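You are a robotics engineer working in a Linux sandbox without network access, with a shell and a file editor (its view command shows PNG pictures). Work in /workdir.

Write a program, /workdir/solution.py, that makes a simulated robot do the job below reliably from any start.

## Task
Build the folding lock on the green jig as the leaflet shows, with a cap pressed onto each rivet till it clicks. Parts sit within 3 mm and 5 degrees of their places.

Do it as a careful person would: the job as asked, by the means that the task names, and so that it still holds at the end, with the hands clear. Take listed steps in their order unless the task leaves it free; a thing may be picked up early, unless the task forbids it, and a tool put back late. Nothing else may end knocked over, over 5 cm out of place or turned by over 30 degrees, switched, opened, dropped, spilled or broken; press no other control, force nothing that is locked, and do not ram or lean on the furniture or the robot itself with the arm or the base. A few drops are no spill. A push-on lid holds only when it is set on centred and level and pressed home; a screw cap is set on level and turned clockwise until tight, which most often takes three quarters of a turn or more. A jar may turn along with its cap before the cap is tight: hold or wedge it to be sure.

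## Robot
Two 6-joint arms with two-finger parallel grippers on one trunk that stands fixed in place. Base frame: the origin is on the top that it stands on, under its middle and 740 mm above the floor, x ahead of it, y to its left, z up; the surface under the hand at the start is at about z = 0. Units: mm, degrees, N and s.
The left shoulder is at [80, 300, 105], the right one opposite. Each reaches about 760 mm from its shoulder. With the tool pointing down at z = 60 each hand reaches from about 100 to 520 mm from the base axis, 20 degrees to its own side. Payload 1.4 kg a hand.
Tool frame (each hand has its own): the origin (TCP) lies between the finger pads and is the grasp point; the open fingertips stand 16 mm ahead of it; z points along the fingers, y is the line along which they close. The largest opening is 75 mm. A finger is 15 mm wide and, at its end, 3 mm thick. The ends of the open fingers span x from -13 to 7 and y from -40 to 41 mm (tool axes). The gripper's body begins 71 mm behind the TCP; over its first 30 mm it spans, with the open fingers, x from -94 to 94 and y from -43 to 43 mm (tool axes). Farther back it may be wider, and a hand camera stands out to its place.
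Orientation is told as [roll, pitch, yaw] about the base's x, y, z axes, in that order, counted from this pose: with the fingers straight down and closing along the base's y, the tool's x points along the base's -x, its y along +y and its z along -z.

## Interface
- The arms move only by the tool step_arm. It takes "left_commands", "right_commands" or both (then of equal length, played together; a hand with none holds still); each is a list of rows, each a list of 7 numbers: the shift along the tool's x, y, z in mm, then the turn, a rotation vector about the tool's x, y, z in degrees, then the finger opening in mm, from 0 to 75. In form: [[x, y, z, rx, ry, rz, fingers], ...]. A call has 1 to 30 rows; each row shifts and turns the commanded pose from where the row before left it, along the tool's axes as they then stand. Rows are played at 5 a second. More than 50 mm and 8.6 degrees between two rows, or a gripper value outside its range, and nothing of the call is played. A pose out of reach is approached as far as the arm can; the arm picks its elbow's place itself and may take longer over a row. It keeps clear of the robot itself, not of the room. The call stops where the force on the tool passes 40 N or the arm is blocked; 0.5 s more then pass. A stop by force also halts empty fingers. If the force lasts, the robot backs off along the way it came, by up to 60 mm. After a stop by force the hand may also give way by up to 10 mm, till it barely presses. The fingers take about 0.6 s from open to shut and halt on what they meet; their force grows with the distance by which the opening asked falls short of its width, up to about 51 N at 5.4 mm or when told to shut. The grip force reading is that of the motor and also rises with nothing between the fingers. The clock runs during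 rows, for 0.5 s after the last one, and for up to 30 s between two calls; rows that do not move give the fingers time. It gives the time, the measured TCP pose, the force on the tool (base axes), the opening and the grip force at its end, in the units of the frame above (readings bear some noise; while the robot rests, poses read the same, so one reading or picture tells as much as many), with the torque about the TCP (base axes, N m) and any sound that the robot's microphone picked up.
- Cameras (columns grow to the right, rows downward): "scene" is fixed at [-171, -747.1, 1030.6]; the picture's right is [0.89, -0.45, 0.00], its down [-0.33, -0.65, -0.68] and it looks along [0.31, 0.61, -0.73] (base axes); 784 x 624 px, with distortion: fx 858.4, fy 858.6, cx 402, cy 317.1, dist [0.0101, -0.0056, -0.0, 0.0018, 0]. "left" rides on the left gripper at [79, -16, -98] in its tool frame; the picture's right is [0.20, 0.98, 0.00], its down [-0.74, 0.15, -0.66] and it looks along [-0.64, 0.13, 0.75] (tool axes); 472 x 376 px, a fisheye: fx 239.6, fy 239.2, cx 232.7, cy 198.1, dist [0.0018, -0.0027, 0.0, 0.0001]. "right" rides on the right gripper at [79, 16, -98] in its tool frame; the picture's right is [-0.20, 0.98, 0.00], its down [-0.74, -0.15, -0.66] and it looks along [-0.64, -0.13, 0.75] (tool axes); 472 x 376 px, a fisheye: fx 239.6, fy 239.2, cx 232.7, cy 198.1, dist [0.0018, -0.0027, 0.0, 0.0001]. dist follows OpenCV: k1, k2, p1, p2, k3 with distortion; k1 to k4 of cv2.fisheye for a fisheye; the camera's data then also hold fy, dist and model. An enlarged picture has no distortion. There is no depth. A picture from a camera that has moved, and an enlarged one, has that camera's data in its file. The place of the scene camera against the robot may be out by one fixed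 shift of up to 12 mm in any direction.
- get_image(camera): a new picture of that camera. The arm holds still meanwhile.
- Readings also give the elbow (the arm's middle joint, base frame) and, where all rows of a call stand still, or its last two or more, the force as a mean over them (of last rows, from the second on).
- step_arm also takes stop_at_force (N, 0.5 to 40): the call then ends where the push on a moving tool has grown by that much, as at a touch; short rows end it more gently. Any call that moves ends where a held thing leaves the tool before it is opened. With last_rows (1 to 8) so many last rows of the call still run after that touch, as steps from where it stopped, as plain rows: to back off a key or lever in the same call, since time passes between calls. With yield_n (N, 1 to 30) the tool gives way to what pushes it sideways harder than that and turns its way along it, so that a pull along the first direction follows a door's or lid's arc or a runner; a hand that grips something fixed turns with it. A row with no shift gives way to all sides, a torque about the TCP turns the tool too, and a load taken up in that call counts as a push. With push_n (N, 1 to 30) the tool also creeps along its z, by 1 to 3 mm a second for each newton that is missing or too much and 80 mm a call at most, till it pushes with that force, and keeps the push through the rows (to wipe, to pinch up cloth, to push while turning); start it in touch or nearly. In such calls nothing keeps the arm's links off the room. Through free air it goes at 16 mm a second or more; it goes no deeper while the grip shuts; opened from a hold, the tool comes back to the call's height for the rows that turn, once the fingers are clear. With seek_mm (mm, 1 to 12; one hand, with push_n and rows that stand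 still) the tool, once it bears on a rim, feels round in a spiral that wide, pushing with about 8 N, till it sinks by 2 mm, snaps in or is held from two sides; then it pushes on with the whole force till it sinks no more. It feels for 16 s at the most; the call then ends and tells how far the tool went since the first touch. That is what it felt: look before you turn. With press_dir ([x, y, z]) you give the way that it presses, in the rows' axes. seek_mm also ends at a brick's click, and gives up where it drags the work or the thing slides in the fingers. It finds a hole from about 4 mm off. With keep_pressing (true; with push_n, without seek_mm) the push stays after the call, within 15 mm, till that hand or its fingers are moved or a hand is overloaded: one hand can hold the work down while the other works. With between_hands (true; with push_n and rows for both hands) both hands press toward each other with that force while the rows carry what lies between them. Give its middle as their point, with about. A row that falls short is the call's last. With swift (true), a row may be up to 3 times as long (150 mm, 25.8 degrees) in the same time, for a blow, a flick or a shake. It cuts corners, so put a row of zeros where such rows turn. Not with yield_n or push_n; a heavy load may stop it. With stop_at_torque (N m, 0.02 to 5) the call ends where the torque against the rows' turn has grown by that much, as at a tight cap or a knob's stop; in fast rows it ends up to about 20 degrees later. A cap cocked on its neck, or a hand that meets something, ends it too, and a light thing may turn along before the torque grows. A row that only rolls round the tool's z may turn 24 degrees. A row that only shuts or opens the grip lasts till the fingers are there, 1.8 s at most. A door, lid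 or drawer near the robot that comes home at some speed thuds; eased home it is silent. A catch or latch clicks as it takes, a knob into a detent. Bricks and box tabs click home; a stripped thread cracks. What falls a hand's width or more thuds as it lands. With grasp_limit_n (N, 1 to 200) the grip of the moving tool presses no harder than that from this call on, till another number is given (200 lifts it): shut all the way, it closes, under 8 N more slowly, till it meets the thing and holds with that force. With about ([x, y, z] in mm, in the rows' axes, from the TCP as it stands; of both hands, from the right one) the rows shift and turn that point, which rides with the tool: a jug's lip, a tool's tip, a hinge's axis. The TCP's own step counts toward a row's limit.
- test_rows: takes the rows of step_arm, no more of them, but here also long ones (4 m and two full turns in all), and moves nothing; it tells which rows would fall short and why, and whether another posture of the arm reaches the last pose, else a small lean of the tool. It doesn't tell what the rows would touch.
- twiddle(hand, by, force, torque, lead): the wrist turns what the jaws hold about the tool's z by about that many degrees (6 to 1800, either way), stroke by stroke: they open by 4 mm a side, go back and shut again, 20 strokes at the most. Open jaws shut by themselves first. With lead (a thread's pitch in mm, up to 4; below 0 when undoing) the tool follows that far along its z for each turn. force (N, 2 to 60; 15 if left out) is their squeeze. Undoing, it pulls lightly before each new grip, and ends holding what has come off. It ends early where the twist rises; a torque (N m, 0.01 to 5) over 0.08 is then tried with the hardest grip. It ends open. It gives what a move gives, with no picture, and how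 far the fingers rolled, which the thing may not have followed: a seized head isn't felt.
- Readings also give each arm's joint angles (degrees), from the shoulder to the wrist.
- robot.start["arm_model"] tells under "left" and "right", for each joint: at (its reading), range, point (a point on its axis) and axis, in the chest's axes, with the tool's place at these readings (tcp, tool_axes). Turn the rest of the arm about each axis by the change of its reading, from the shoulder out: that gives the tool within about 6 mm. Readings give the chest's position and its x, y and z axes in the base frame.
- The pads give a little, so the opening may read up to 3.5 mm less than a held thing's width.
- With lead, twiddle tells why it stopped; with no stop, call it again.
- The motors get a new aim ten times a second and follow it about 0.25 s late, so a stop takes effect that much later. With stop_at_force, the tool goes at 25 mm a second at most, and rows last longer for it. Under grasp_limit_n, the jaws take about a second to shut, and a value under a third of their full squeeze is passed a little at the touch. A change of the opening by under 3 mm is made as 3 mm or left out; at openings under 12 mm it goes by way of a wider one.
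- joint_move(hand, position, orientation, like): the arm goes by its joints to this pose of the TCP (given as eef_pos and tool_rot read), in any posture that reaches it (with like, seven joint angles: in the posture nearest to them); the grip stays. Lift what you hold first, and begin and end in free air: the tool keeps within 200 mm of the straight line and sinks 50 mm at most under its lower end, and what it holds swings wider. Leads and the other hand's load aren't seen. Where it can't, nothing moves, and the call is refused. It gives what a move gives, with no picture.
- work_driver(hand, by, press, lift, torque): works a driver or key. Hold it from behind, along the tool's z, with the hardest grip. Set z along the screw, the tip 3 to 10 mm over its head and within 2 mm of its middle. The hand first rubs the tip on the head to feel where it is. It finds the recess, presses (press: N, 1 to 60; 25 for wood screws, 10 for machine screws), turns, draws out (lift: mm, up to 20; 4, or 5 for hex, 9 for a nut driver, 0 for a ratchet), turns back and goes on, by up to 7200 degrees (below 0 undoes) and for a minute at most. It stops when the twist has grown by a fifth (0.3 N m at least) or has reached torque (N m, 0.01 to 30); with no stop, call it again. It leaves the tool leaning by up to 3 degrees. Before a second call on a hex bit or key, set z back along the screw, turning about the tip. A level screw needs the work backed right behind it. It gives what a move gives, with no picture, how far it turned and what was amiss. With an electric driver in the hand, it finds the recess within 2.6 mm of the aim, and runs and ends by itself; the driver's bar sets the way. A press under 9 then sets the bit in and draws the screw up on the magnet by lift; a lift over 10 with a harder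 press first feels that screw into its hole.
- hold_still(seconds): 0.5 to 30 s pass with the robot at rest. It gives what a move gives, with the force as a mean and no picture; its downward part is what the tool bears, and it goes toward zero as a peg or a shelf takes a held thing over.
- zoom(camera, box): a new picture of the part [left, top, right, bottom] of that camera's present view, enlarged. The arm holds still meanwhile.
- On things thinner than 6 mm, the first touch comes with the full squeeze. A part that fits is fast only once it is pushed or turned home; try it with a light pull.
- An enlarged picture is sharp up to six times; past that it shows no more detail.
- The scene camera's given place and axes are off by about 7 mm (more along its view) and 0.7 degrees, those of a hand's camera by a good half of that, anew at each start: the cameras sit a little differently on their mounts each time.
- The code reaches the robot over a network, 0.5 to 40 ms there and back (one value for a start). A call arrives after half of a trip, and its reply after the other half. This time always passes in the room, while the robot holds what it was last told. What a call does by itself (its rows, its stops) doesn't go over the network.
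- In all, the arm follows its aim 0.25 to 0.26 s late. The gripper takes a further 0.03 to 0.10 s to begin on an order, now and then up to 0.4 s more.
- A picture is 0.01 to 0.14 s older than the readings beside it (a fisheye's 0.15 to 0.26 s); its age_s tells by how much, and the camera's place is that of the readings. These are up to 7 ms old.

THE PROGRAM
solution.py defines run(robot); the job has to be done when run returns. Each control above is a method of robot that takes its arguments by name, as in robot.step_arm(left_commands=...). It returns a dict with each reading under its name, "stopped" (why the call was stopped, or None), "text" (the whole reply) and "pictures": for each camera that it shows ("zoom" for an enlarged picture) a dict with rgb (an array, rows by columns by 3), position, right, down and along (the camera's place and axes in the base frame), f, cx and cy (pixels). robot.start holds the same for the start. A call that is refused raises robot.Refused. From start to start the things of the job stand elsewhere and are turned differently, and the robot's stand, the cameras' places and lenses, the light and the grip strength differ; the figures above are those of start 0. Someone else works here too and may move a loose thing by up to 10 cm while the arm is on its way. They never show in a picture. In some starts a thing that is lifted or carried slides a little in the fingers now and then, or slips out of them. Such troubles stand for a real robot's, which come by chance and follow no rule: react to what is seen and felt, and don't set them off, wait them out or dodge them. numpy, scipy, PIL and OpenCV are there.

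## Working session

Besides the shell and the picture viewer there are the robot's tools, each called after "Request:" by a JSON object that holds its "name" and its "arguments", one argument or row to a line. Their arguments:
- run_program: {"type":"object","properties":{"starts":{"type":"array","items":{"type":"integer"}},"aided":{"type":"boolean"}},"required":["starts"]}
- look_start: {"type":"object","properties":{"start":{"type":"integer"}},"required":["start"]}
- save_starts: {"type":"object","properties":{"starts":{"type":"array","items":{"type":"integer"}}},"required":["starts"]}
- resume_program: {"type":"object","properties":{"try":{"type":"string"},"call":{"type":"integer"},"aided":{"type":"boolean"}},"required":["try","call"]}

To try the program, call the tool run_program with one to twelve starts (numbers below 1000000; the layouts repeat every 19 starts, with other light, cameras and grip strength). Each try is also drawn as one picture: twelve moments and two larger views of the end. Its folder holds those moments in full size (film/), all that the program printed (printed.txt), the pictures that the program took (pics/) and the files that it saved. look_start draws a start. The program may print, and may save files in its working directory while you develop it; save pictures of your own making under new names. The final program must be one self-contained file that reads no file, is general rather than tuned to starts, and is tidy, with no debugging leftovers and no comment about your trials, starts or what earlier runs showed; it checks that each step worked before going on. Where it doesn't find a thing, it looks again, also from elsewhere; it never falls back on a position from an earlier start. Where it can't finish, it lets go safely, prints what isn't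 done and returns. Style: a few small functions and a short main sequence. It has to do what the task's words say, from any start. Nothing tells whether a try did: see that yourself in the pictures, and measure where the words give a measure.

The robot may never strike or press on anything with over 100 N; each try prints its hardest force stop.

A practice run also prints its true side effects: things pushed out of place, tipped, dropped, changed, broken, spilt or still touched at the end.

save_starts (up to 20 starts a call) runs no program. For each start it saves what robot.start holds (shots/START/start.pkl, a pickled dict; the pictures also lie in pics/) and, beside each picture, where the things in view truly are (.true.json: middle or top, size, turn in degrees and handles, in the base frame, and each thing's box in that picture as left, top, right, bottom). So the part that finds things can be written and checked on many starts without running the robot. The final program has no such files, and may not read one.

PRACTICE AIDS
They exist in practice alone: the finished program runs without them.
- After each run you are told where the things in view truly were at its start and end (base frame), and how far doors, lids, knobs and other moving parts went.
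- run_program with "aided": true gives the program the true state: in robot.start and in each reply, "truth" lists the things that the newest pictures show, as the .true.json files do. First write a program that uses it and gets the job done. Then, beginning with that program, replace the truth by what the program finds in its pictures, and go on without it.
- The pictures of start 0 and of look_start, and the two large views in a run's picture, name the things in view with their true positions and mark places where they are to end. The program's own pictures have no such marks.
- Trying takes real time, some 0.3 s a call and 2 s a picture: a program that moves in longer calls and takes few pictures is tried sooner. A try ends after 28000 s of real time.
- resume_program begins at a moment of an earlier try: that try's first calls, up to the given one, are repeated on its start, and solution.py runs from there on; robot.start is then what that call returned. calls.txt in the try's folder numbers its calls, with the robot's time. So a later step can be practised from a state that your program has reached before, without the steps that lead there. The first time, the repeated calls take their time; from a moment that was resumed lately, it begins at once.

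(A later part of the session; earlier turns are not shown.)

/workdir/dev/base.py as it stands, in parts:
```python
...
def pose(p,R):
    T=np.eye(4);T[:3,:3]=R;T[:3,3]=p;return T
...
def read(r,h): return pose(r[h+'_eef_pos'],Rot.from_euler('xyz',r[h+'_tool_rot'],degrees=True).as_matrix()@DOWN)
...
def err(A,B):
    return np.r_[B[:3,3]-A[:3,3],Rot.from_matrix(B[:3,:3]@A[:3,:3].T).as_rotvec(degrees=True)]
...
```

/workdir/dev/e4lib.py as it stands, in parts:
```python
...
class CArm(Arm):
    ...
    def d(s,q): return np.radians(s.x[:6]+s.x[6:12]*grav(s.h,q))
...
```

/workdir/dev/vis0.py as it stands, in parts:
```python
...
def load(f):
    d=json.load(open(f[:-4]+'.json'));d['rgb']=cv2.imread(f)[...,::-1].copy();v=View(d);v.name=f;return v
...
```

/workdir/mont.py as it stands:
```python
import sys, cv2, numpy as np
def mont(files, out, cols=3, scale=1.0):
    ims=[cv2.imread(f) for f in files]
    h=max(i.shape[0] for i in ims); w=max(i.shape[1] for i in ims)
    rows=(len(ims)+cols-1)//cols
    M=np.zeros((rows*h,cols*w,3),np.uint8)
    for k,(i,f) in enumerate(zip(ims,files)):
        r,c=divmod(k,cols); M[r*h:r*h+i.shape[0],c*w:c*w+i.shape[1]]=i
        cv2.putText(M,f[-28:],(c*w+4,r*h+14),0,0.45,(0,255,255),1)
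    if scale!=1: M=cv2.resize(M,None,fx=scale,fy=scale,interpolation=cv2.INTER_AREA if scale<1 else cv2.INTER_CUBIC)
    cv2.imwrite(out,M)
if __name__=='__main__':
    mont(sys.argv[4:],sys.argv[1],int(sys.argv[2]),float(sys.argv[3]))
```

Request:
{"name": "run_program", "arguments": {
  "starts": [36],
  "aided": true
}}

```text
start 36: the program ran to its end; ended at 80 s after 89 calls; force stops 0; side effects: none; picture: runs/011_start36/film.png
truly, at the start (base frame, mm): green link jig middle [305.0, 65.0, 19.0], turned -90.0 degrees; steel rivet middle [265.0, -215.0, 22.0], turned -136.0 degrees; steel rivet middle [221.0, -293.0, 22.0], turned 44.0 degrees; steel rivet middle [147.0, -353.0, 7.0], turned 97.0 degrees; steel rivet middle [424.0, -173.0, 22.0], turned -116.0 degrees; steel rivet middle [219.0, -218.0, 22.0], turned -4.0 degrees; steel rivet middle [271.0, -300.0, 22.0], turned 93.0 degrees; black link middle [205.0, 385.0, 21.0], turned -90.0 degrees; black link middle [253.0, 385.0, 21.0], turned -90.0 degrees; black link middle [301.0, 385.0, 21.0], turned -90.0 degrees; black link middle [349.0, 385.0, 21.0], turned -90.0 degrees; black link middle [397.0, 385.0, 21.0], turned -90.0 degrees; black link middle [445.0, 385.0, 21.0], turned -90.0 degrees; orange lock head middle [433.0, -261.0, 24.0], turned -89.0 degrees; orange rivet cap middle [330.0, -151.0, 6.0], turned 172.0 degrees; orange rivet cap middle [234.0, -172.0, 15.0], turned 160.0 degrees
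truly, at the end (base frame, mm): green link jig middle [305.0, 65.0, 19.0], turned -90.0 degrees; steel rivet middle [265.0, -215.0, 22.0], turned -136.0 degrees; steel rivet middle [221.0, -293.0, 22.0], turned 44.0 degrees; steel rivet middle [147.0, -353.0, 7.0], turned 97.0 degrees; steel rivet middle [424.0, -173.0, 22.0], turned -116.0 degrees; steel rivet middle [219.0, -218.0, 22.0], turned -4.0 degrees; steel rivet middle [271.0, -300.0, 22.0], turned 93.0 degrees; black link middle [205.0, 385.0, 21.0], turned -90.0 degrees; black link middle [253.0, 385.0, 21.0], turned -90.0 degrees; black link middle [301.0, 385.0, 21.0], turned -90.0 degrees; black link middle [349.0, 385.0, 21.0], turned -90.0 degrees; black link middle [397.0, 385.0, 21.0], turned -90.0 degrees; black link middle [445.0, 385.0, 21.0], turned -90.0 degrees; orange lock head middle [433.0, -261.0, 24.0], turned -89.0 degrees; orange rivet cap middle [330.0, -151.0, 6.0], turned 172.0 degrees; orange rivet cap middle [234.0, -172.0, 15.0], turned 160.0 degrees
 [0.3, -1.5, -1.1] None
to [330. 300. 120.] [-1.78 -1.15 -1.47  0.01 -0.04 -0.31] 0.0 [0.1, 0.7, -0.1] None
to [ 330. -300.  120.] [ 2.02 -0.88 -0.55 -0.52  0.21 -0.25] 75.0 [2.5, 0.7, 0.6] None
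0 0 0 ['stopped', 'right hand would fall short', 'truth', 'pictures'] right hand would fall short: row 11, 12, 13, 14, 15, 16, 17, 18, 19, 20, 21, 22, 23, 24, 25 (row 11: the arm would meet the robot's body; short by 4.0 mm and 0.0 degrees; no clear posture reaches the last pose from here)
45 0 0 ['stopped', 'right hand would fall short', 'truth', 'pictures'] right hand would fall short: row 16, 17, 18, 19, 20, 21, 22, 23, 24, 25 (row 16: the arm would meet the robot's body; short by 4.0 mm and 0.0 degrees; no clear posture reaches the last pose from here)
90 0 0 ['stopped', 'right hand would fall short', 'truth', 'pictures'] right hand would fall short: row 16, 17, 18, 19, 20, 21, 22, 23, 24, 25 (row 16: the arm would meet the robot's body; short by 12.0 mm and 0.0 degrees; no clear posture reaches the last pose from here)
-90 0 0 ['stopped', 'right hand would fall short', 'truth', 'pictures'] right hand would fall short: row 15, 16, 17, 18, 19, 20, 21, 22, 23, 24, 25 (row 15: the arm would meet the robot's body; short by 6.0 mm and 0.0 degrees; no clear posture reaches the last pose from here)
0 30 0 ['stopped', 'right hand would fall short', 'truth', 'pictures'] right hand would fall short: row 19, 20, 21, 22, 23, 24, 25 (row 19: the arm would meet the robot's body; short by 6.0 mm and 0.0 degrees; no clear posture reaches the last pose from here; it does with the tool turned by [-18.0, 21.0, 11.0] degrees about the base axes)
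0 -30 0 ['stopped', 'right hand would fall short', 'truth', 'pictures'] right hand would fall short: row 6, 7, 8, 9, 10, 11, 12, 13, 14, 15, 16, 17, 18, 19, 20, 21, 22, 23, 24, 25 (row 6: the arm would meet the robot's body; short by 7.0 mm and 0.0 degrees; no clear posture reaches the last pose from here)
90 0 20 ['stopped', 'right hand would fall short', 'truth', 'pictures'] right hand would fall short: row 18, 19, 20, 21, 22, 23, 24, 25 (row 18: the arm would meet the robot's body; short by 5.0 mm and 0.0 degrees; no clear posture reaches the last pose from here)
90 0 -20 ['stopped', 'right hand would fall short', 'truth', 'pictures'] right hand would fall short: row 15, 16, 17, 18, 19, 20, 21, 22, 23, 24, 25 (row 15: the arm would meet the robot's body; short by 5.0 mm and 0.0 degrees; no clear posture reaches the last pose from here)
```

```bash
cd /workdir && head -70 runs/011_start36/printed.txt | cut -c1-250; python mont.py tmp/m1.png 4 1 $(ls runs/011_start36/pics/*_zoom.png)
```

```text
to [ 400. -150.  130.] [ 2.98 -0.75 -1.76  0.11  0.35  0.12] 75.0 [4.6, 2.4, 2.4] None
to [ 400. -100.  130.] [ 2.11  0.1  -2.08 -0.23  0.41  0.04] 75.0 [0.4, -0.6, -0.2] None
to [ 330. -250.  130.] [ 0.62  0.07 -1.13 -0.4   0.15 -0.35] 75.0 [0.6, 0.7, -0.2] None
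to [300. 200.  90.] [-0.55  1.56 -0.2  -0.22  0.1  -0.01] 75.0 [0.9, -0.1, -0.3] None
fr 0 [ 0.36 -0.24  0.32 -0.07 -0.24 -0.37]
fr 0.1 [ 0.01 -0.11  0.27  0.26  0.05  0.08]
fr 0.2 [ 0.12 -0.03  0.26  0.18  0.05  0.07]
fr 0.3 [0.23 0.15 0.24 0.23 0.05 0.36]
fr 0.4 [0.1  0.14 0.59 0.2  0.54 0.49]
fr 0.5 [0.43 0.13 0.68 0.32 0.43 0.56]
fr 0.6 [0.51 0.33 0.68 0.32 0.42 0.48]
fr 0.8 [0.67 0.62 0.91 0.62 0.79 0.82]
fr 1 [0.85 0.89 0.9  1.06 0.75 0.94]
fr 0.9 [0.85 0.98 0.81 1.15 0.75 0.94]
fr 0.8 [0.77 0.91 0.9  0.83 0.76 1.02]
fr 0.7 [0.63 0.78 0.99 0.57 0.78 0.76]
fr 0.6 [0.6  0.8  0.67 0.88 0.78 0.79]
fr 0.5 [0.53 0.78 0.41 0.74 0.5  0.36]
fr 0.4 [0.57 0.65 0.34 0.74 0.41 0.42]
fr 0.3 [0.6  0.67 0.01 0.65 0.42 0.19]
fr 0.2 [ 0.34  0.6  -0.1   0.62  0.13  0.25]
fr 0.1 [ 0.24  0.67 -0.17  0.53  0.13  0.25]
fr 0 [ 0.02  0.2  -0.04  0.16  0.16  0.17]
fr -0.2 [ 0.03  0.01 -0.14 -0.16 -0.23 -0.24]
fr -0.4 [-0.39 -0.18 -0.22 -0.49 -0.22 -0.22]
fr -0.6 [-0.38 -0.33 -0.63 -0.53 -0.62 -0.63]
fr -0.4 [-0.25 -0.47 -0.39 -0.53 -0.63 -0.66]
fr -0.2 [-0.33 -0.37 -0.42 -0.1  -0.23 -0.49]
fr 0 [-0.12 -0.23 -0.06  0.11  0.07 -0.09]
fr 0.2 [ 0.2  -0.21  0.23  0.09  0.06 -0.01]
fr 0.4 [0.19 0.24 0.24 0.36 0.44 0.2 ]
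fr 0 [ 0.06  0.18  0.24 -0.1  -0.05 -0.17]
fr -0.4 [-0.18 -0.23  0.05 -0.4  -0.33 -0.33]
fr 0 [-0.11 -0.2   0.07 -0.05  0.07  0.1 ]
fr 0.4 [0.22 0.57 0.34 0.32 0.33 0.37]
fr 1 [0.78 0.95 0.66 0.95 0.87 0.7 ]
fr 0 [-0.12  0.44  0.25 -0.07  0.15  0.31]
fr -1 [-1.   -0.56 -1.04 -0.9  -0.91 -0.71]
fr 0 [-0.35  0.31 -0.55  0.06 -0.23 -0.16]
fr 2 [1.57 2.16 1.07 2.5  1.83 2.11]
fr 0 [ 0.26  0.21 -0.3   0.51 -0.05 -0.17]
fr -2 [-1.72 -1.67 -2.22 -1.57 -1.92 -2.09]
fr 0 [-0.21  0.01 -0.45  0.06 -0.03 -0.1 ]
creep [-0.17  0.01 -0.46  0.06 -0.13 -0.14]
anneal 1 [ 0.1   0.11  0.11 -0.1  -0.05 -0.31]
anneal -1 [-0.16  0.52 -0.7   0.29 -0.14  0.15]
anneal 0.8 [-0.1   0.24 -0.31  0.38 -0.14  0.09]
anneal -0.8 [-0.2   0.42 -0.44  0.23  0.06  0.19]
to [200.  90.  40.] [ 1.14  0.83  1.02 -0.09 -0.09  0.29] 75.0 [-0.3, 0.0, 0.6] None
to [190.  30.  45.] [ 0.65  0.07  2.05 -0.4  -0.25  0.09] 0.0 [-1.0, 2.0, -0.4] None
to [190.  30.  16.] [-0.29  0.32  3.24 -0.47 -0.28  0.09] 0.0 [0.0, 0.4, 0.2] None
touch t 61.7 pos [186.4  25.7  19.4] err [-0.24  0.23  3.29 -0.49 -0.28  0.09] F [0.0, 0.4, 0.2] open 0.0 39.5 dq [-0.04 -0.84  0.25  0.02  0.06  0.13]
F 3 [ 0.5 -0.1  0.6] tau [ 0.    0.85  0.59 -0.11 -0.01 -0.  ] taum [ 0.13 -0.22 -0.24 -0.08  0.08 -0.01] defl [-0.06  0.51  0.15 -0.34  0.01 -0.04] moved [-0.7   1.8  -1.4   0.35  0.22  0.1 ]
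F 6 [ 0.6 -2.2  5.3] tau [ 0.    1.7   1.19 -0.22 -0.02 -0.  ] taum [-0.12 -1.66 -1.77 -0.32 -0.09 -0.  ] defl [ 0.01  1.11  0.46 -0.53 -0.04 -0.02] moved [-1.1   1.8  -1.9   0.35  0.22 -0.  ]
F 10 [ 0.5 -0.2  7.7] tau [ 0.    2.83  1.98 -0.36 -0.03 -0.  ] taum [ 0.12 -2.3  -1.74  0.09  0.06 -0.01] defl [-0.08  1.78  1.14 -1.12 -0.03 -0.03] moved [-1.    2.2  -2.1   0.5   0.38  0.09]
F 15 [-1.1  1.1 11.4] tau [ 0.    4.24  2.97 -0.54 -0.04 -0.  ] taum [-0.2  -3.16 -1.81  0.7  -0.02 -0.01] defl [-0.1   2.67  1.87 -1.64 -0.12 -0.01] moved [-0.9   2.3  -2.6   0.6   0.42  0.09]
F 20 [ 0.7 -1.2 16.7] tau [ 0.    5.65  3.96 -0.72 -0.06 -0.  ] taum [ 0.06 -4.89 -3.8   0.22  0.08  0.01] defl [-0.04  3.66  2.52 -2.06 -0.2  -0.07] moved [-1.2   2.2  -3.    0.6   0.42  0.09]
F 25 [ 0.3 -0.4 20.9] tau [ 0.    7.06  4.95 -0.9  -0.07 -0.  ] taum [-0.02 -5.98 -4.28  0.63  0.03 -0.05] defl [ 0.15  4.41  3.46 -2.84 -0.32 -0.07] moved [-2.1   2.   -3.3   0.88  0.51 -0.1 ]
F 30 [ 1.2 -0.7 24.9] tau [ 0.    8.48  5.94 -1.08 -0.09 -0.  ] taum [ 0.23 -7.19 -5.3   0.59  0.19 -0.04] defl [ 0.17  5.45  3.76 -3.27 -0.43 -0.1 ] moved [-3.    3.8  -4.6   1.17  0.61 -0.1 ]
F 15 [-0.2  0.8 12.3] tau [ 0.    4.24  2.97 -0.54 -0.04 -0.  ] taum [ 0.06 -3.48 -2.22  0.57  0.07  0.01] defl [-0.04  2.63  1.91 -1.62 -0.22  0.03] moved [-0.8   2.1  -2.7   0.63  0.32 -0.  ]
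F 0 [ 0.1 -0.3  0.4] tau [0. 0. 0. 0. 0. 0.] taum [-0.   -0.13 -0.17 -0.05  0.    0.01] defl [-0.06 -0.12 -0.18 -0.2   0.05  0.06] moved [-0.7   2.   -1.1   0.44  0.26 -0.  ]
to [200.  90.  80.] [ 0.85 -1.29 -1.44 -0.17 -0.21 -0.01] 0.0 [0.3, -1.5, -1.1] None
to [330. 300. 120.] [-1.78 -1.15 -1.47  0.01 -0.04 -0.31] 0.0 [0.1, 0.7, -0.1] None
to [ 330. -300.  120.] [ 2.02 -0.88 -0.55 -0.52  0.21 -0.25] 75.0 [2.5, 0.7, 0.6] None
0 0 0 ['stopped', 'right hand would fall short', 'truth', 'pictures'] right hand would fall short: row 11, 12, 13, 14, 15, 16, 17, 18, 19, 20, 21, 22, 23, 24, 25 (row 11: the arm would meet the robot's body; short by 4.0 mm and 0.0 degrees; no clear 
45 0 0 ['stopped', 'right hand would fall short', 'truth', 'pictures'] right hand would fall short: row 16, 17, 18, 19, 20, 21, 22, 23, 24, 25 (row 16: the arm would meet the robot's body; short by 4.0 mm and 0.0 degrees; no clear posture reaches the
90 0 0 ['stopped', 'right hand would fall short', 'truth', 'pictures'] right hand would fall short: row 16, 17, 18, 19, 20, 21, 22, 23, 24, 25 (row 16: the arm would meet the robot's body; short by 12.0 mm and 0.0 degrees; no clear posture reaches th
-90 0 0 ['stopped', 'right hand would fall short', 'truth', 'pictures'] right hand would fall short: row 15, 16, 17, 18, 19, 20, 21, 22, 23, 24, 25 (row 15: the arm would meet the robot's body; short by 6.0 mm and 0.0 degrees; no clear posture reache
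0 30 0 ['stopped', 'right hand would fall short', 'truth', 'pictures'] right hand would fall short: row 19, 20, 21, 22, 23, 24, 25 (row 19: the arm would meet the robot's body; short by 6.0 mm and 0.0 degrees; no clear posture reaches the last pose f
0 -30 0 ['stopped', 'right hand would fall short', 'truth', 'pictures'] right hand would fall short: row 6, 7, 8, 9, 10, 11, 12, 13, 14, 15, 16, 17, 18, 19, 20, 21, 22, 23, 24, 25 (row 6: the arm would meet the robot's body; short by 7.0 mm and 0.0 d
```

View /workdir/tmp/m1.png

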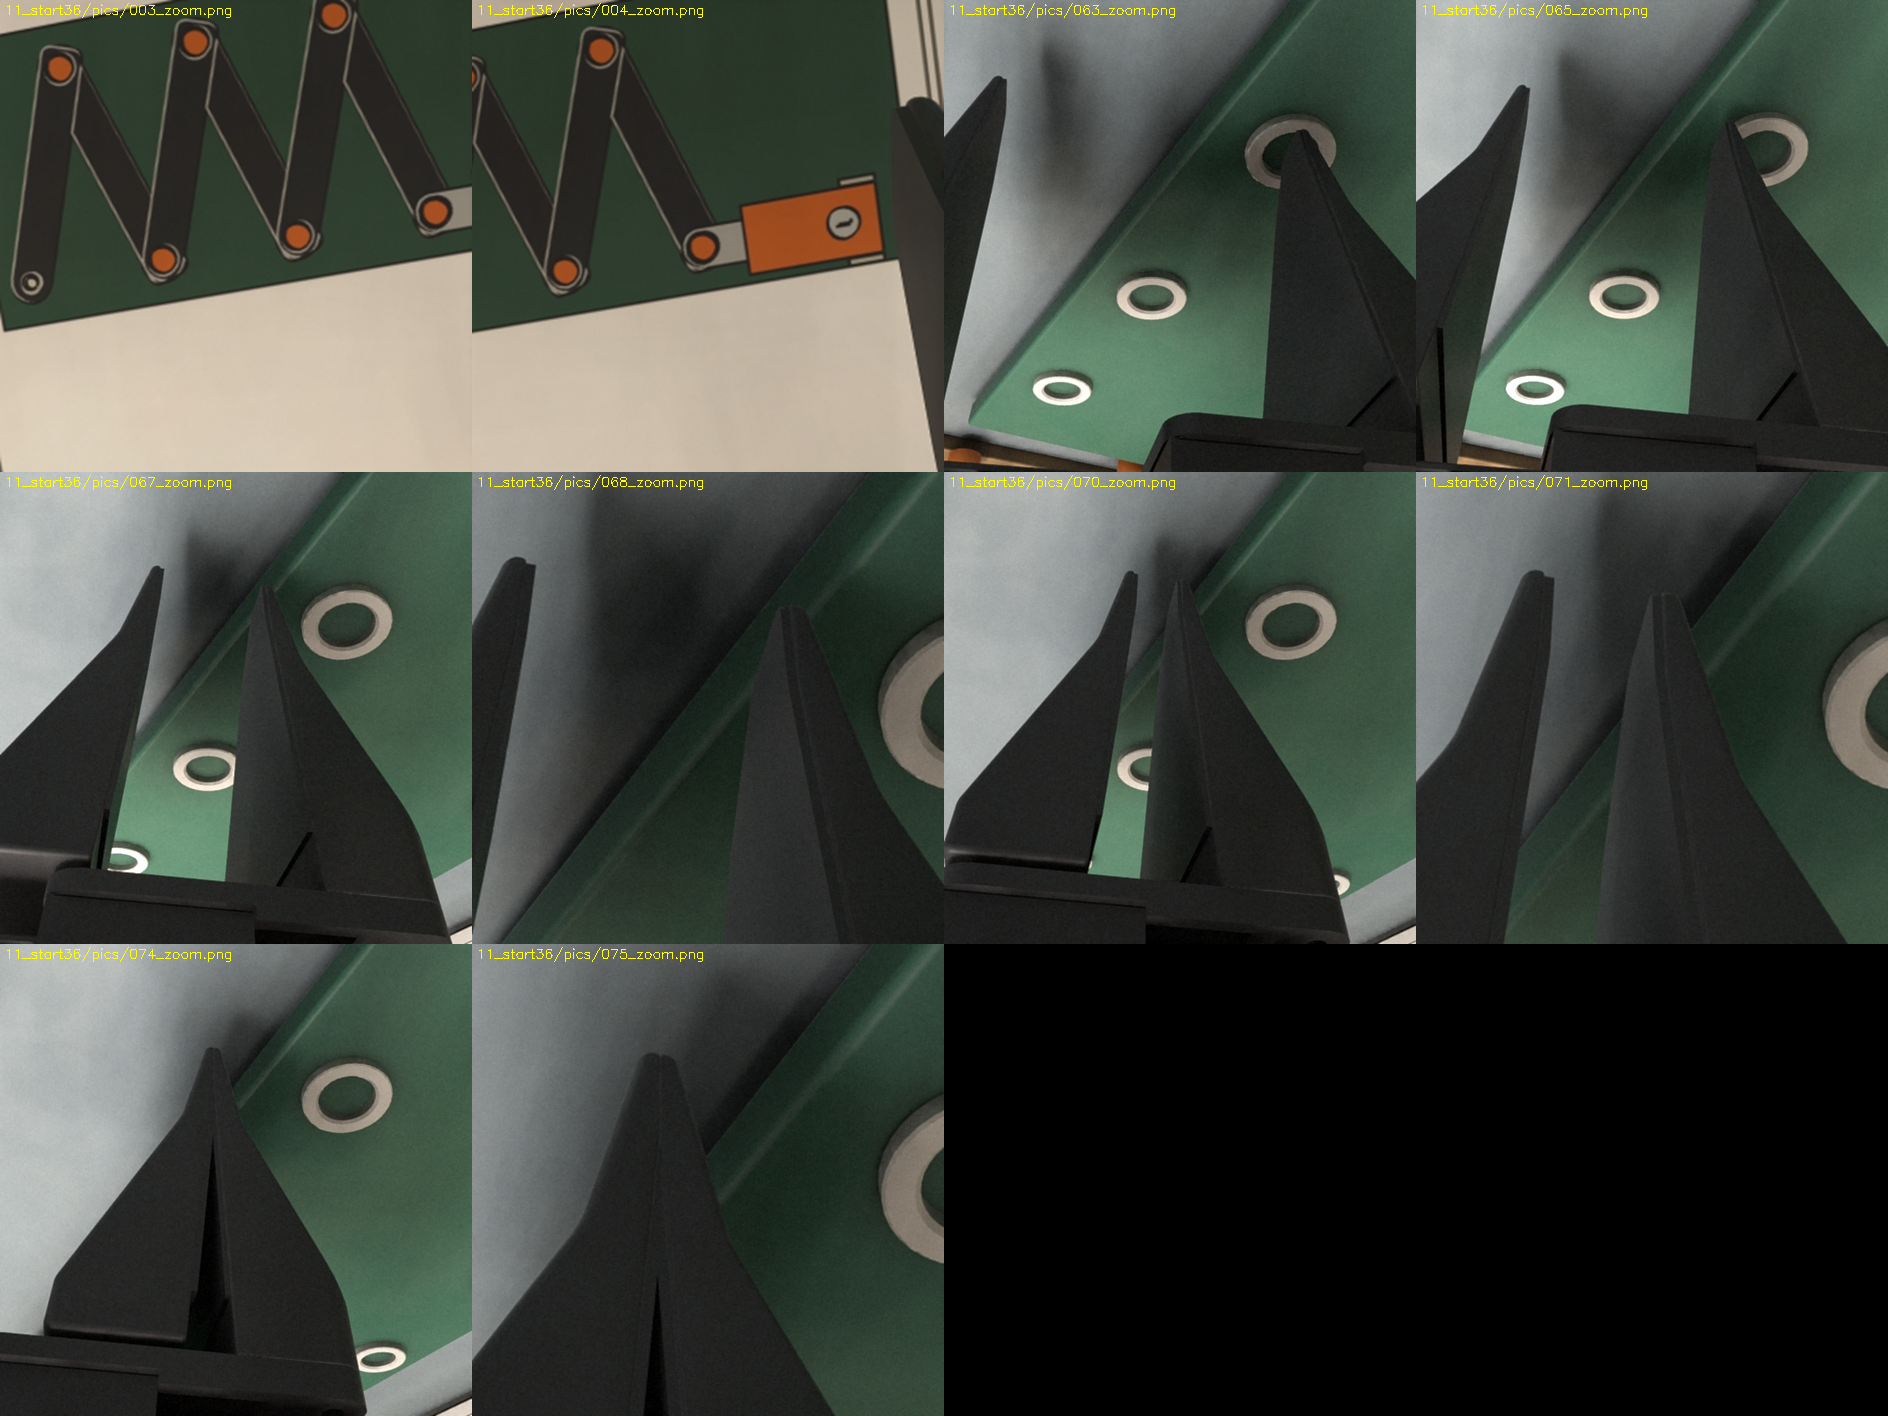

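```bash
cd /workdir && python - <<'E'
import pickle,sys
exec(open('dev/base.py').read());exec(open('dev/e4lib.py').read())
for run in ['runs/009_start36','runs/011_start36']:
    log=pickle.load(open(run+'/log.pkl','rb'))
    for h in('right','left'):
        cmd=read(log[0][2],h);last=cmd;n0=0
        for i,(n,k,r,tag) in enumerate(log[1:]):
            if n!='step_arm' or h+'_commands' not in k: continue
            c0=cmd
            for w in k[h+'_commands']: cmd=cmd@pose(w[:3],Rot.from_rotvec(w[3:6],degrees=True).as_matrix())
            T=read(r,h);d=err(c0,cmd)
            if np.linalg.norm(d[:3])<6 and n0<26 and (h=='right')==('009' in run): n0+=1;print(run[5:8],i,h,len(k[h+'_commands']),'dcmd',d[:3],'dgot',err(last,T)[:3],'err',err(cmd,T),r['right_joint angles' if h=='right' else 'left_joint angles'])
            last=T
E
```

```text
009 4 right 1 dcmd [-0.5   0.54 -1.09] dgot [-0.8  0.3 -1.6] err [ 0.56 -1.13  1.29  0.09 -0.34 -0.05] [21.6, 2.1, 0.0, 123.9, 54.4, 89.6, 7.0]
009 5 right 1 dcmd [-0.02  0.36 -0.14] dgot [ 0.3  0.8 -0.9] err [ 0.88 -0.69  0.53  0.06 -0.24 -0.05] [21.8, 2.4, 0.0, 123.9, 54.2, 89.6, 7.1]
009 7 right 4 dcmd [ 0. -0.  0.] dgot [-0.2 -0.3 -0.4] err [ 0.68 -0.99  0.13 -0.03 -0.27 -0.05] [21.7, 2.3, 0.0, 124.0, 54.2, 89.6, 7.1]
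009 12 right 1 dcmd [ 0.27 -0.88 -0.48] dgot [ 0.7 -1.2 -1.4] err [ 0.01  1.16 -0.1   0.16  0.09 -0.35] [51.1, 16.9, 0.0, 100.0, 63.7, 89.3, 6.8]
009 15 right 1 dcmd [ 0.21 -0.75  0.87] dgot [ 0.1 -0.4  0.2] err [-0.45  1.6  -2.1   0.1   0.16 -0.25] [51.2, 18.1, 0.0, 102.6, 60.0, 89.3, 6.8]
009 16 right 1 dcmd [ 0.15 -0.5   0.75] dgot [-0.3 -1.   0.4] err [-0.9   1.11 -2.46 -0.04  0.3  -0.25] [51.1, 18.1, 0.0, 102.6, 60.2, 89.3, 6.7]
009 17 right 1 dcmd [0.32 0.09 0.52] dgot [ 0.  -0.2  0. ] err [-1.22  0.81 -2.97 -0.11  0.37 -0.25] [51.1, 18.1, 0.0, 102.6, 60.3, 89.3, 6.7]
009 18 right 1 dcmd [0.32 0.21 0.52] dgot [ 0.  -0.2  0.4] err [-1.54  0.4  -3.09 -0.25  0.37 -0.25] [51.1, 18.1, 0.0, 102.5, 60.5, 89.3, 6.7]
009 22 right 2 dcmd [0.07 0.02 5.  ] dgot [-0.2  0.1  0.2] err [-0.61  1.14  6.52  0.19  0.08 -0.05] [51.3, 18.1, 0.0, 102.8, 59.8, 89.3, 6.8]
009 23 right 4 dcmd [ 0.  0. -0.] dgot [-0.2 -0.6 -3. ] err [-0.81  0.54  3.52  0.26  0.   -0.05] [51.3, 18.0, 0.0, 103.5, 59.0, 89.3, 6.7]
009 30 right 1 dcmd [-0.77  1.13 -0.45] dgot [-1.4  1.3 -0.9] err [ 0.65 -1.7   0.29 -0.01  0.22  0.05] [2.9, -0.2, 0.0, 126.5, 54.6, 89.5, -11.8]
009 31 right 1 dcmd [0.06 0.34 0.1 ] dgot [0.  0.5 0. ] err [ 0.6  -1.54  0.19 -0.01  0.22 -0.05] [3.0, -0.1, 0.0, 126.5, 54.6, 89.5, -11.5]
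009 33 right 4 dcmd [-0.  0.  0.] dgot [-0.1  0.4  0. ] err [ 0.5  -1.14  0.19 -0.11  0.19  0.05] [3.2, -0.2, 0.0, 126.5, 54.7, 89.6, -11.5]
009 38 right 1 dcmd [ 1.26 -1.41  0.83] dgot [ 1.3 -1.9 -0.2] err [-2.03  1.85 -2.41 -0.25  0.13 -0.15] [41.6, 44.2, 0.0, 58.2, 78.5, 89.6, 7.1]
009 39 right 1 dcmd [ 0.47 -0.26  0.95] dgot [ 0.9 -0.2  1.5] err [-1.59  1.91 -1.86 -0.25  0.13 -0.15] [41.5, 44.2, 0.0, 57.9, 78.7, 89.6, 7.0]
009 42 right 1 dcmd [ 0.29 -0.81 -0.07] dgot [ 0.7 -0.8 -1.1] err [-0.07  1.36 -0.9  -0.08 -0.11 -0.05] [41.5, 44.1, 0.0, 62.0, 74.5, 89.6, 6.9]
009 43 right 1 dcmd [-0.13 -0.33  0.58] dgot [-0.1  0.  -0.1] err [-0.04  1.68 -1.58 -0.13 -0.03 -0.05] [41.5, 44.2, 0.0, 62.0, 74.5, 89.6, 6.9]
009 44 right 1 dcmd [-0.07 -0.33  0.64] dgot [-0.1 -1.3 -0.5] err [-0.08  0.71 -2.72 -0.25  0.13  0.05] [41.4, 44.1, 0.0, 62.2, 74.5, 89.6, 6.8]
009 45 right 1 dcmd [-0.02  0.45  0.95] dgot [0. 0. 0.] err [-0.06  0.25 -3.67 -0.25  0.13  0.05] [41.4, 44.1, 0.0, 62.2, 74.5, 89.6, 6.8]
009 49 right 2 dcmd [0.07 0.   5.  ] dgot [-0.5  0.1  0.3] err [-0.02 -0.33  5.14  0.23 -0.39  0.05] [41.4, 43.5, 0.0, 63.4, 73.3, 89.6, 6.8]
009 50 right 4 dcmd [-0. -0.  0.] dgot [ 1.   0.7 -2.8] err [ 0.98  0.37  2.34  0.15 -0.44  0.05] [41.5, 43.9, 0.0, 63.4, 72.9, 89.7, 6.8]
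009 58 right 17 dcmd [4.09 4.2  1.18] dgot [ 4.7  5.2 -0.2] err [ 0.82  0.11 -0.24  0.11 -0.32  0.25] [6.5, 33.5, 0.0, 68.5, 78.3, 89.5, 11.5]
009 100 right 1 dcmd [ 0.28  0.48 -0.79] dgot [ 0.8  0.5 -1.2] err [ 0.07 -0.75  0.9   0.43 -0.22  0.15] [36.4, 1.4, 0.0, 126.0, 53.1, 89.3, 1.7]
009 101 right 4 dcmd [-0.  0.  0.] dgot [-0.1 -0.4 -0.4] err [-0.03 -1.15  0.5   0.23 -0.11  0.05] [36.4, 1.5, 0.0, 126.0, 53.1, 89.4, 1.7]
009 106 right 1 dcmd [ 0.36 -0.18 -0.94] dgot [ 0.  -0.7 -1.1] err [-0.96 -0.22  1.43  0.23  0.17 -0.05] [51.2, 16.2, 0.0, 98.2, 66.2, 89.2, 6.5]
009 107 right 1 dcmd [ 0.35  0.25 -0.29] dgot [ 0.2  0.3 -1. ] err [-1.11 -0.16  0.71  0.09  0.31 -0.05] [51.2, 16.5, 0.0, 98.1, 66.3, 89.2, 6.5]
011 6 left 1 dcmd [-0.  0.  0.] dgot [-0.1  0.   0. ] err [-0.62  1.58 -0.22 -0.21  0.1  -0.02] [22.6, 6.7, 0.0, 105.3, 66.7, 89.3, 1.4]
011 7 left 1 dcmd [-0.59  0.98 -0.73] dgot [-1.5 -0.5 -0.1] err [-1.53  0.1   0.41  0.    0.13 -0.11] [23.0, 6.8, 0.0, 105.2, 67.0, 89.6, 1.8]
011 8 left 1 dcmd [-0.59  0.98 -0.72] dgot [ 0.5  0.3 -0.4] err [-0.44 -0.58  0.73 -0.21 -0.11 -0.21] [22.9, 6.9, 0.0, 105.3, 66.9, 89.6, 1.8]
011 9 left 1 dcmd [-0.6   0.98 -0.71] dgot [ 0.   0.3 -0.6] err [ 0.16 -1.26  0.84 -0.34 -0.17 -0.01] [22.8, 7.0, 0.0, 105.3, 66.9, 89.7, 2.1]
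011 10 left 1 dcmd [-0.6   0.97 -0.71] dgot [-1.2  1.3 -1.3] err [-0.43 -0.93  0.25  0.03 -0.3  -0.21] [22.9, 7.1, 0.0, 105.6, 66.9, 90.1, 2.2]
011 11 left 1 dcmd [-0.61  0.97 -0.7 ] dgot [-0.4  1.4 -0.2] err [-0.23 -0.51  0.75 -0.2  -0.32 -0.01] [22.5, 7.1, 0.0, 105.7, 67.0, 90.0, 2.3]
011 12 left 1 dcmd [-0.61  0.97 -0.69] dgot [ 0.1  0.4 -0.8] err [ 0.48 -1.08  0.65 -0.34 -0.37 -0.21] [22.5, 7.2, 0.0, 105.7, 67.1, 90.0, 2.2]
011 13 left 1 dcmd [-1.24  1.94 -1.37] dgot [-1.7  2.3 -1.8] err [ 0.02 -0.71  0.22 -0.11 -0.23 -0.11] [22.4, 7.5, 0.0, 105.9, 67.3, 90.4, 2.6]
011 14 left 1 dcmd [-1.25  1.93 -1.34] dgot [-1.5  1.3 -0.7] err [-0.23 -1.34  0.86 -0.29 -0.05 -0.2 ] [22.2, 7.9, 0.0, 105.9, 67.8, 90.3, 2.7]
011 15 left 1 dcmd [ 0.63 -0.96  0.67] dgot [0. 0. 0.] err [-0.86 -0.38  0.19 -0.05  0.28 -0.01] [22.2, 7.9, 0.0, 105.9, 67.8, 90.3, 2.7]
011 16 left 1 dcmd [ 0.62 -0.97  0.67] dgot [ 0.7 -0.7 -0.3] err [-0.78 -0.11 -0.78  0.06  0.24  0.19] [22.2, 7.9, 0.0, 105.9, 67.6, 90.3, 2.7]
011 17 left 1 dcmd [ 0.62 -0.97  0.68] dgot [ 0.5 -0.6  0. ] err [-0.9   0.25 -1.47  0.17  0.2  -0.01] [22.4, 7.8, 0.0, 105.9, 67.4, 90.3, 2.5]
011 18 left 1 dcmd [ 0.62 -0.97  0.69] dgot [ 0.2 -0.3  1.3] err [-1.32  0.92 -0.85  0.38  0.43  0.19] [22.4, 7.8, 0.0, 105.6, 67.6, 90.3, 2.5]
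011 19 left 1 dcmd [ 0.61 -0.97  0.69] dgot [ 1.4 -1.4  0.9] err [-0.53  0.49 -0.65  0.17  0.4  -0.11] [22.4, 7.7, 0.0, 105.4, 67.5, 90.0, 2.1]
011 20 left 1 dcmd [ 0.61 -0.97  0.7 ] dgot [ 0.3 -0.3  0.8] err [-0.83  1.17 -0.55  0.21  0.49  0.19] [22.5, 7.7, 0.0, 105.2, 67.5, 90.0, 2.2]
011 21 left 1 dcmd [ 0.6  -0.97  0.71] dgot [ 2.  -0.4  1. ] err [ 0.56  1.74 -0.26  0.28  0.35  0.19] [22.4, 7.6, 0.0, 105.0, 67.4, 90.0, 1.9]
011 22 left 1 dcmd [ 0.6  -0.98  0.71] dgot [-0.2 -2.2  0.7] err [-0.24  0.52 -0.27  0.14  0.51  0.19] [22.7, 7.6, 0.0, 104.9, 67.4, 89.7, 1.9]
011 23 left 1 dcmd [ 0.59 -0.98  0.72] dgot [ 0.5 -0.7 -0.1] err [-0.33  0.8  -1.09  0.31  0.65  0.29] [22.8, 7.6, 0.0, 104.8, 67.2, 89.7, 2.0]
011 24 left 1 dcmd [ 0.59 -0.98  0.73] dgot [ 0.6 -1.2  1.2] err [-0.32  0.58 -0.62  0.27  0.24  0.19] [23.0, 7.2, 0.0, 104.9, 66.9, 89.7, 1.9]
011 25 left 1 dcmd [ 1.17 -1.96  1.47] dgot [ 1.4 -1.4  1. ] err [-0.08  1.14 -1.09  0.09  0.3   0.19] [23.0, 6.9, 0.0, 104.9, 66.6, 89.3, 1.5]
011 26 left 1 dcmd [ 1.15 -1.97  1.5 ] dgot [ 0.9 -2.5  0.9] err [-0.33  0.61 -1.69  0.29  0.22  0.2 ] [23.4, 6.8, 0.0, 104.7, 66.3, 89.3, 1.5]
011 27 left 1 dcmd [ 1.13 -1.98  1.52] dgot [ 1.7 -1.6  2.2] err [ 0.24  0.99 -1.01  0.1   0.29  0.19] [23.4, 6.6, 0.0, 104.4, 66.2, 89.0, 1.1]
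011 28 left 1 dcmd [-1.13  1.98 -1.52] dgot [-0.8  1.  -0.3] err [ 0.57  0.01  0.21 -0.27 -0.09 -0.12] [23.3, 6.5, 0.0, 104.6, 66.2, 89.0, 1.1]
011 29 left 1 dcmd [-1.15  1.97 -1.5 ] dgot [-1.3  1.3 -0.1] err [ 0.42 -0.66  1.61 -0.13 -0.26 -0.41] [23.3, 6.5, 0.0, 104.6, 66.6, 89.4, 1.3]
011 30 left 1 dcmd [-1.17  1.96 -1.47] dgot [-1.8  2.4 -1.8] err [-0.22 -0.22  1.28 -0.01 -0.19 -0.21] [23.1, 6.7, 0.0, 105.0, 66.8, 89.7, 1.7]
011 31 left 1 dcmd [-1.18  1.96 -1.45] dgot [-0.7  1.8 -1.2] err [ 0.26 -0.38  1.53 -0.31 -0.39 -0.21] [22.8, 6.7, 0.0, 105.2, 66.8, 89.6, 1.6]
```

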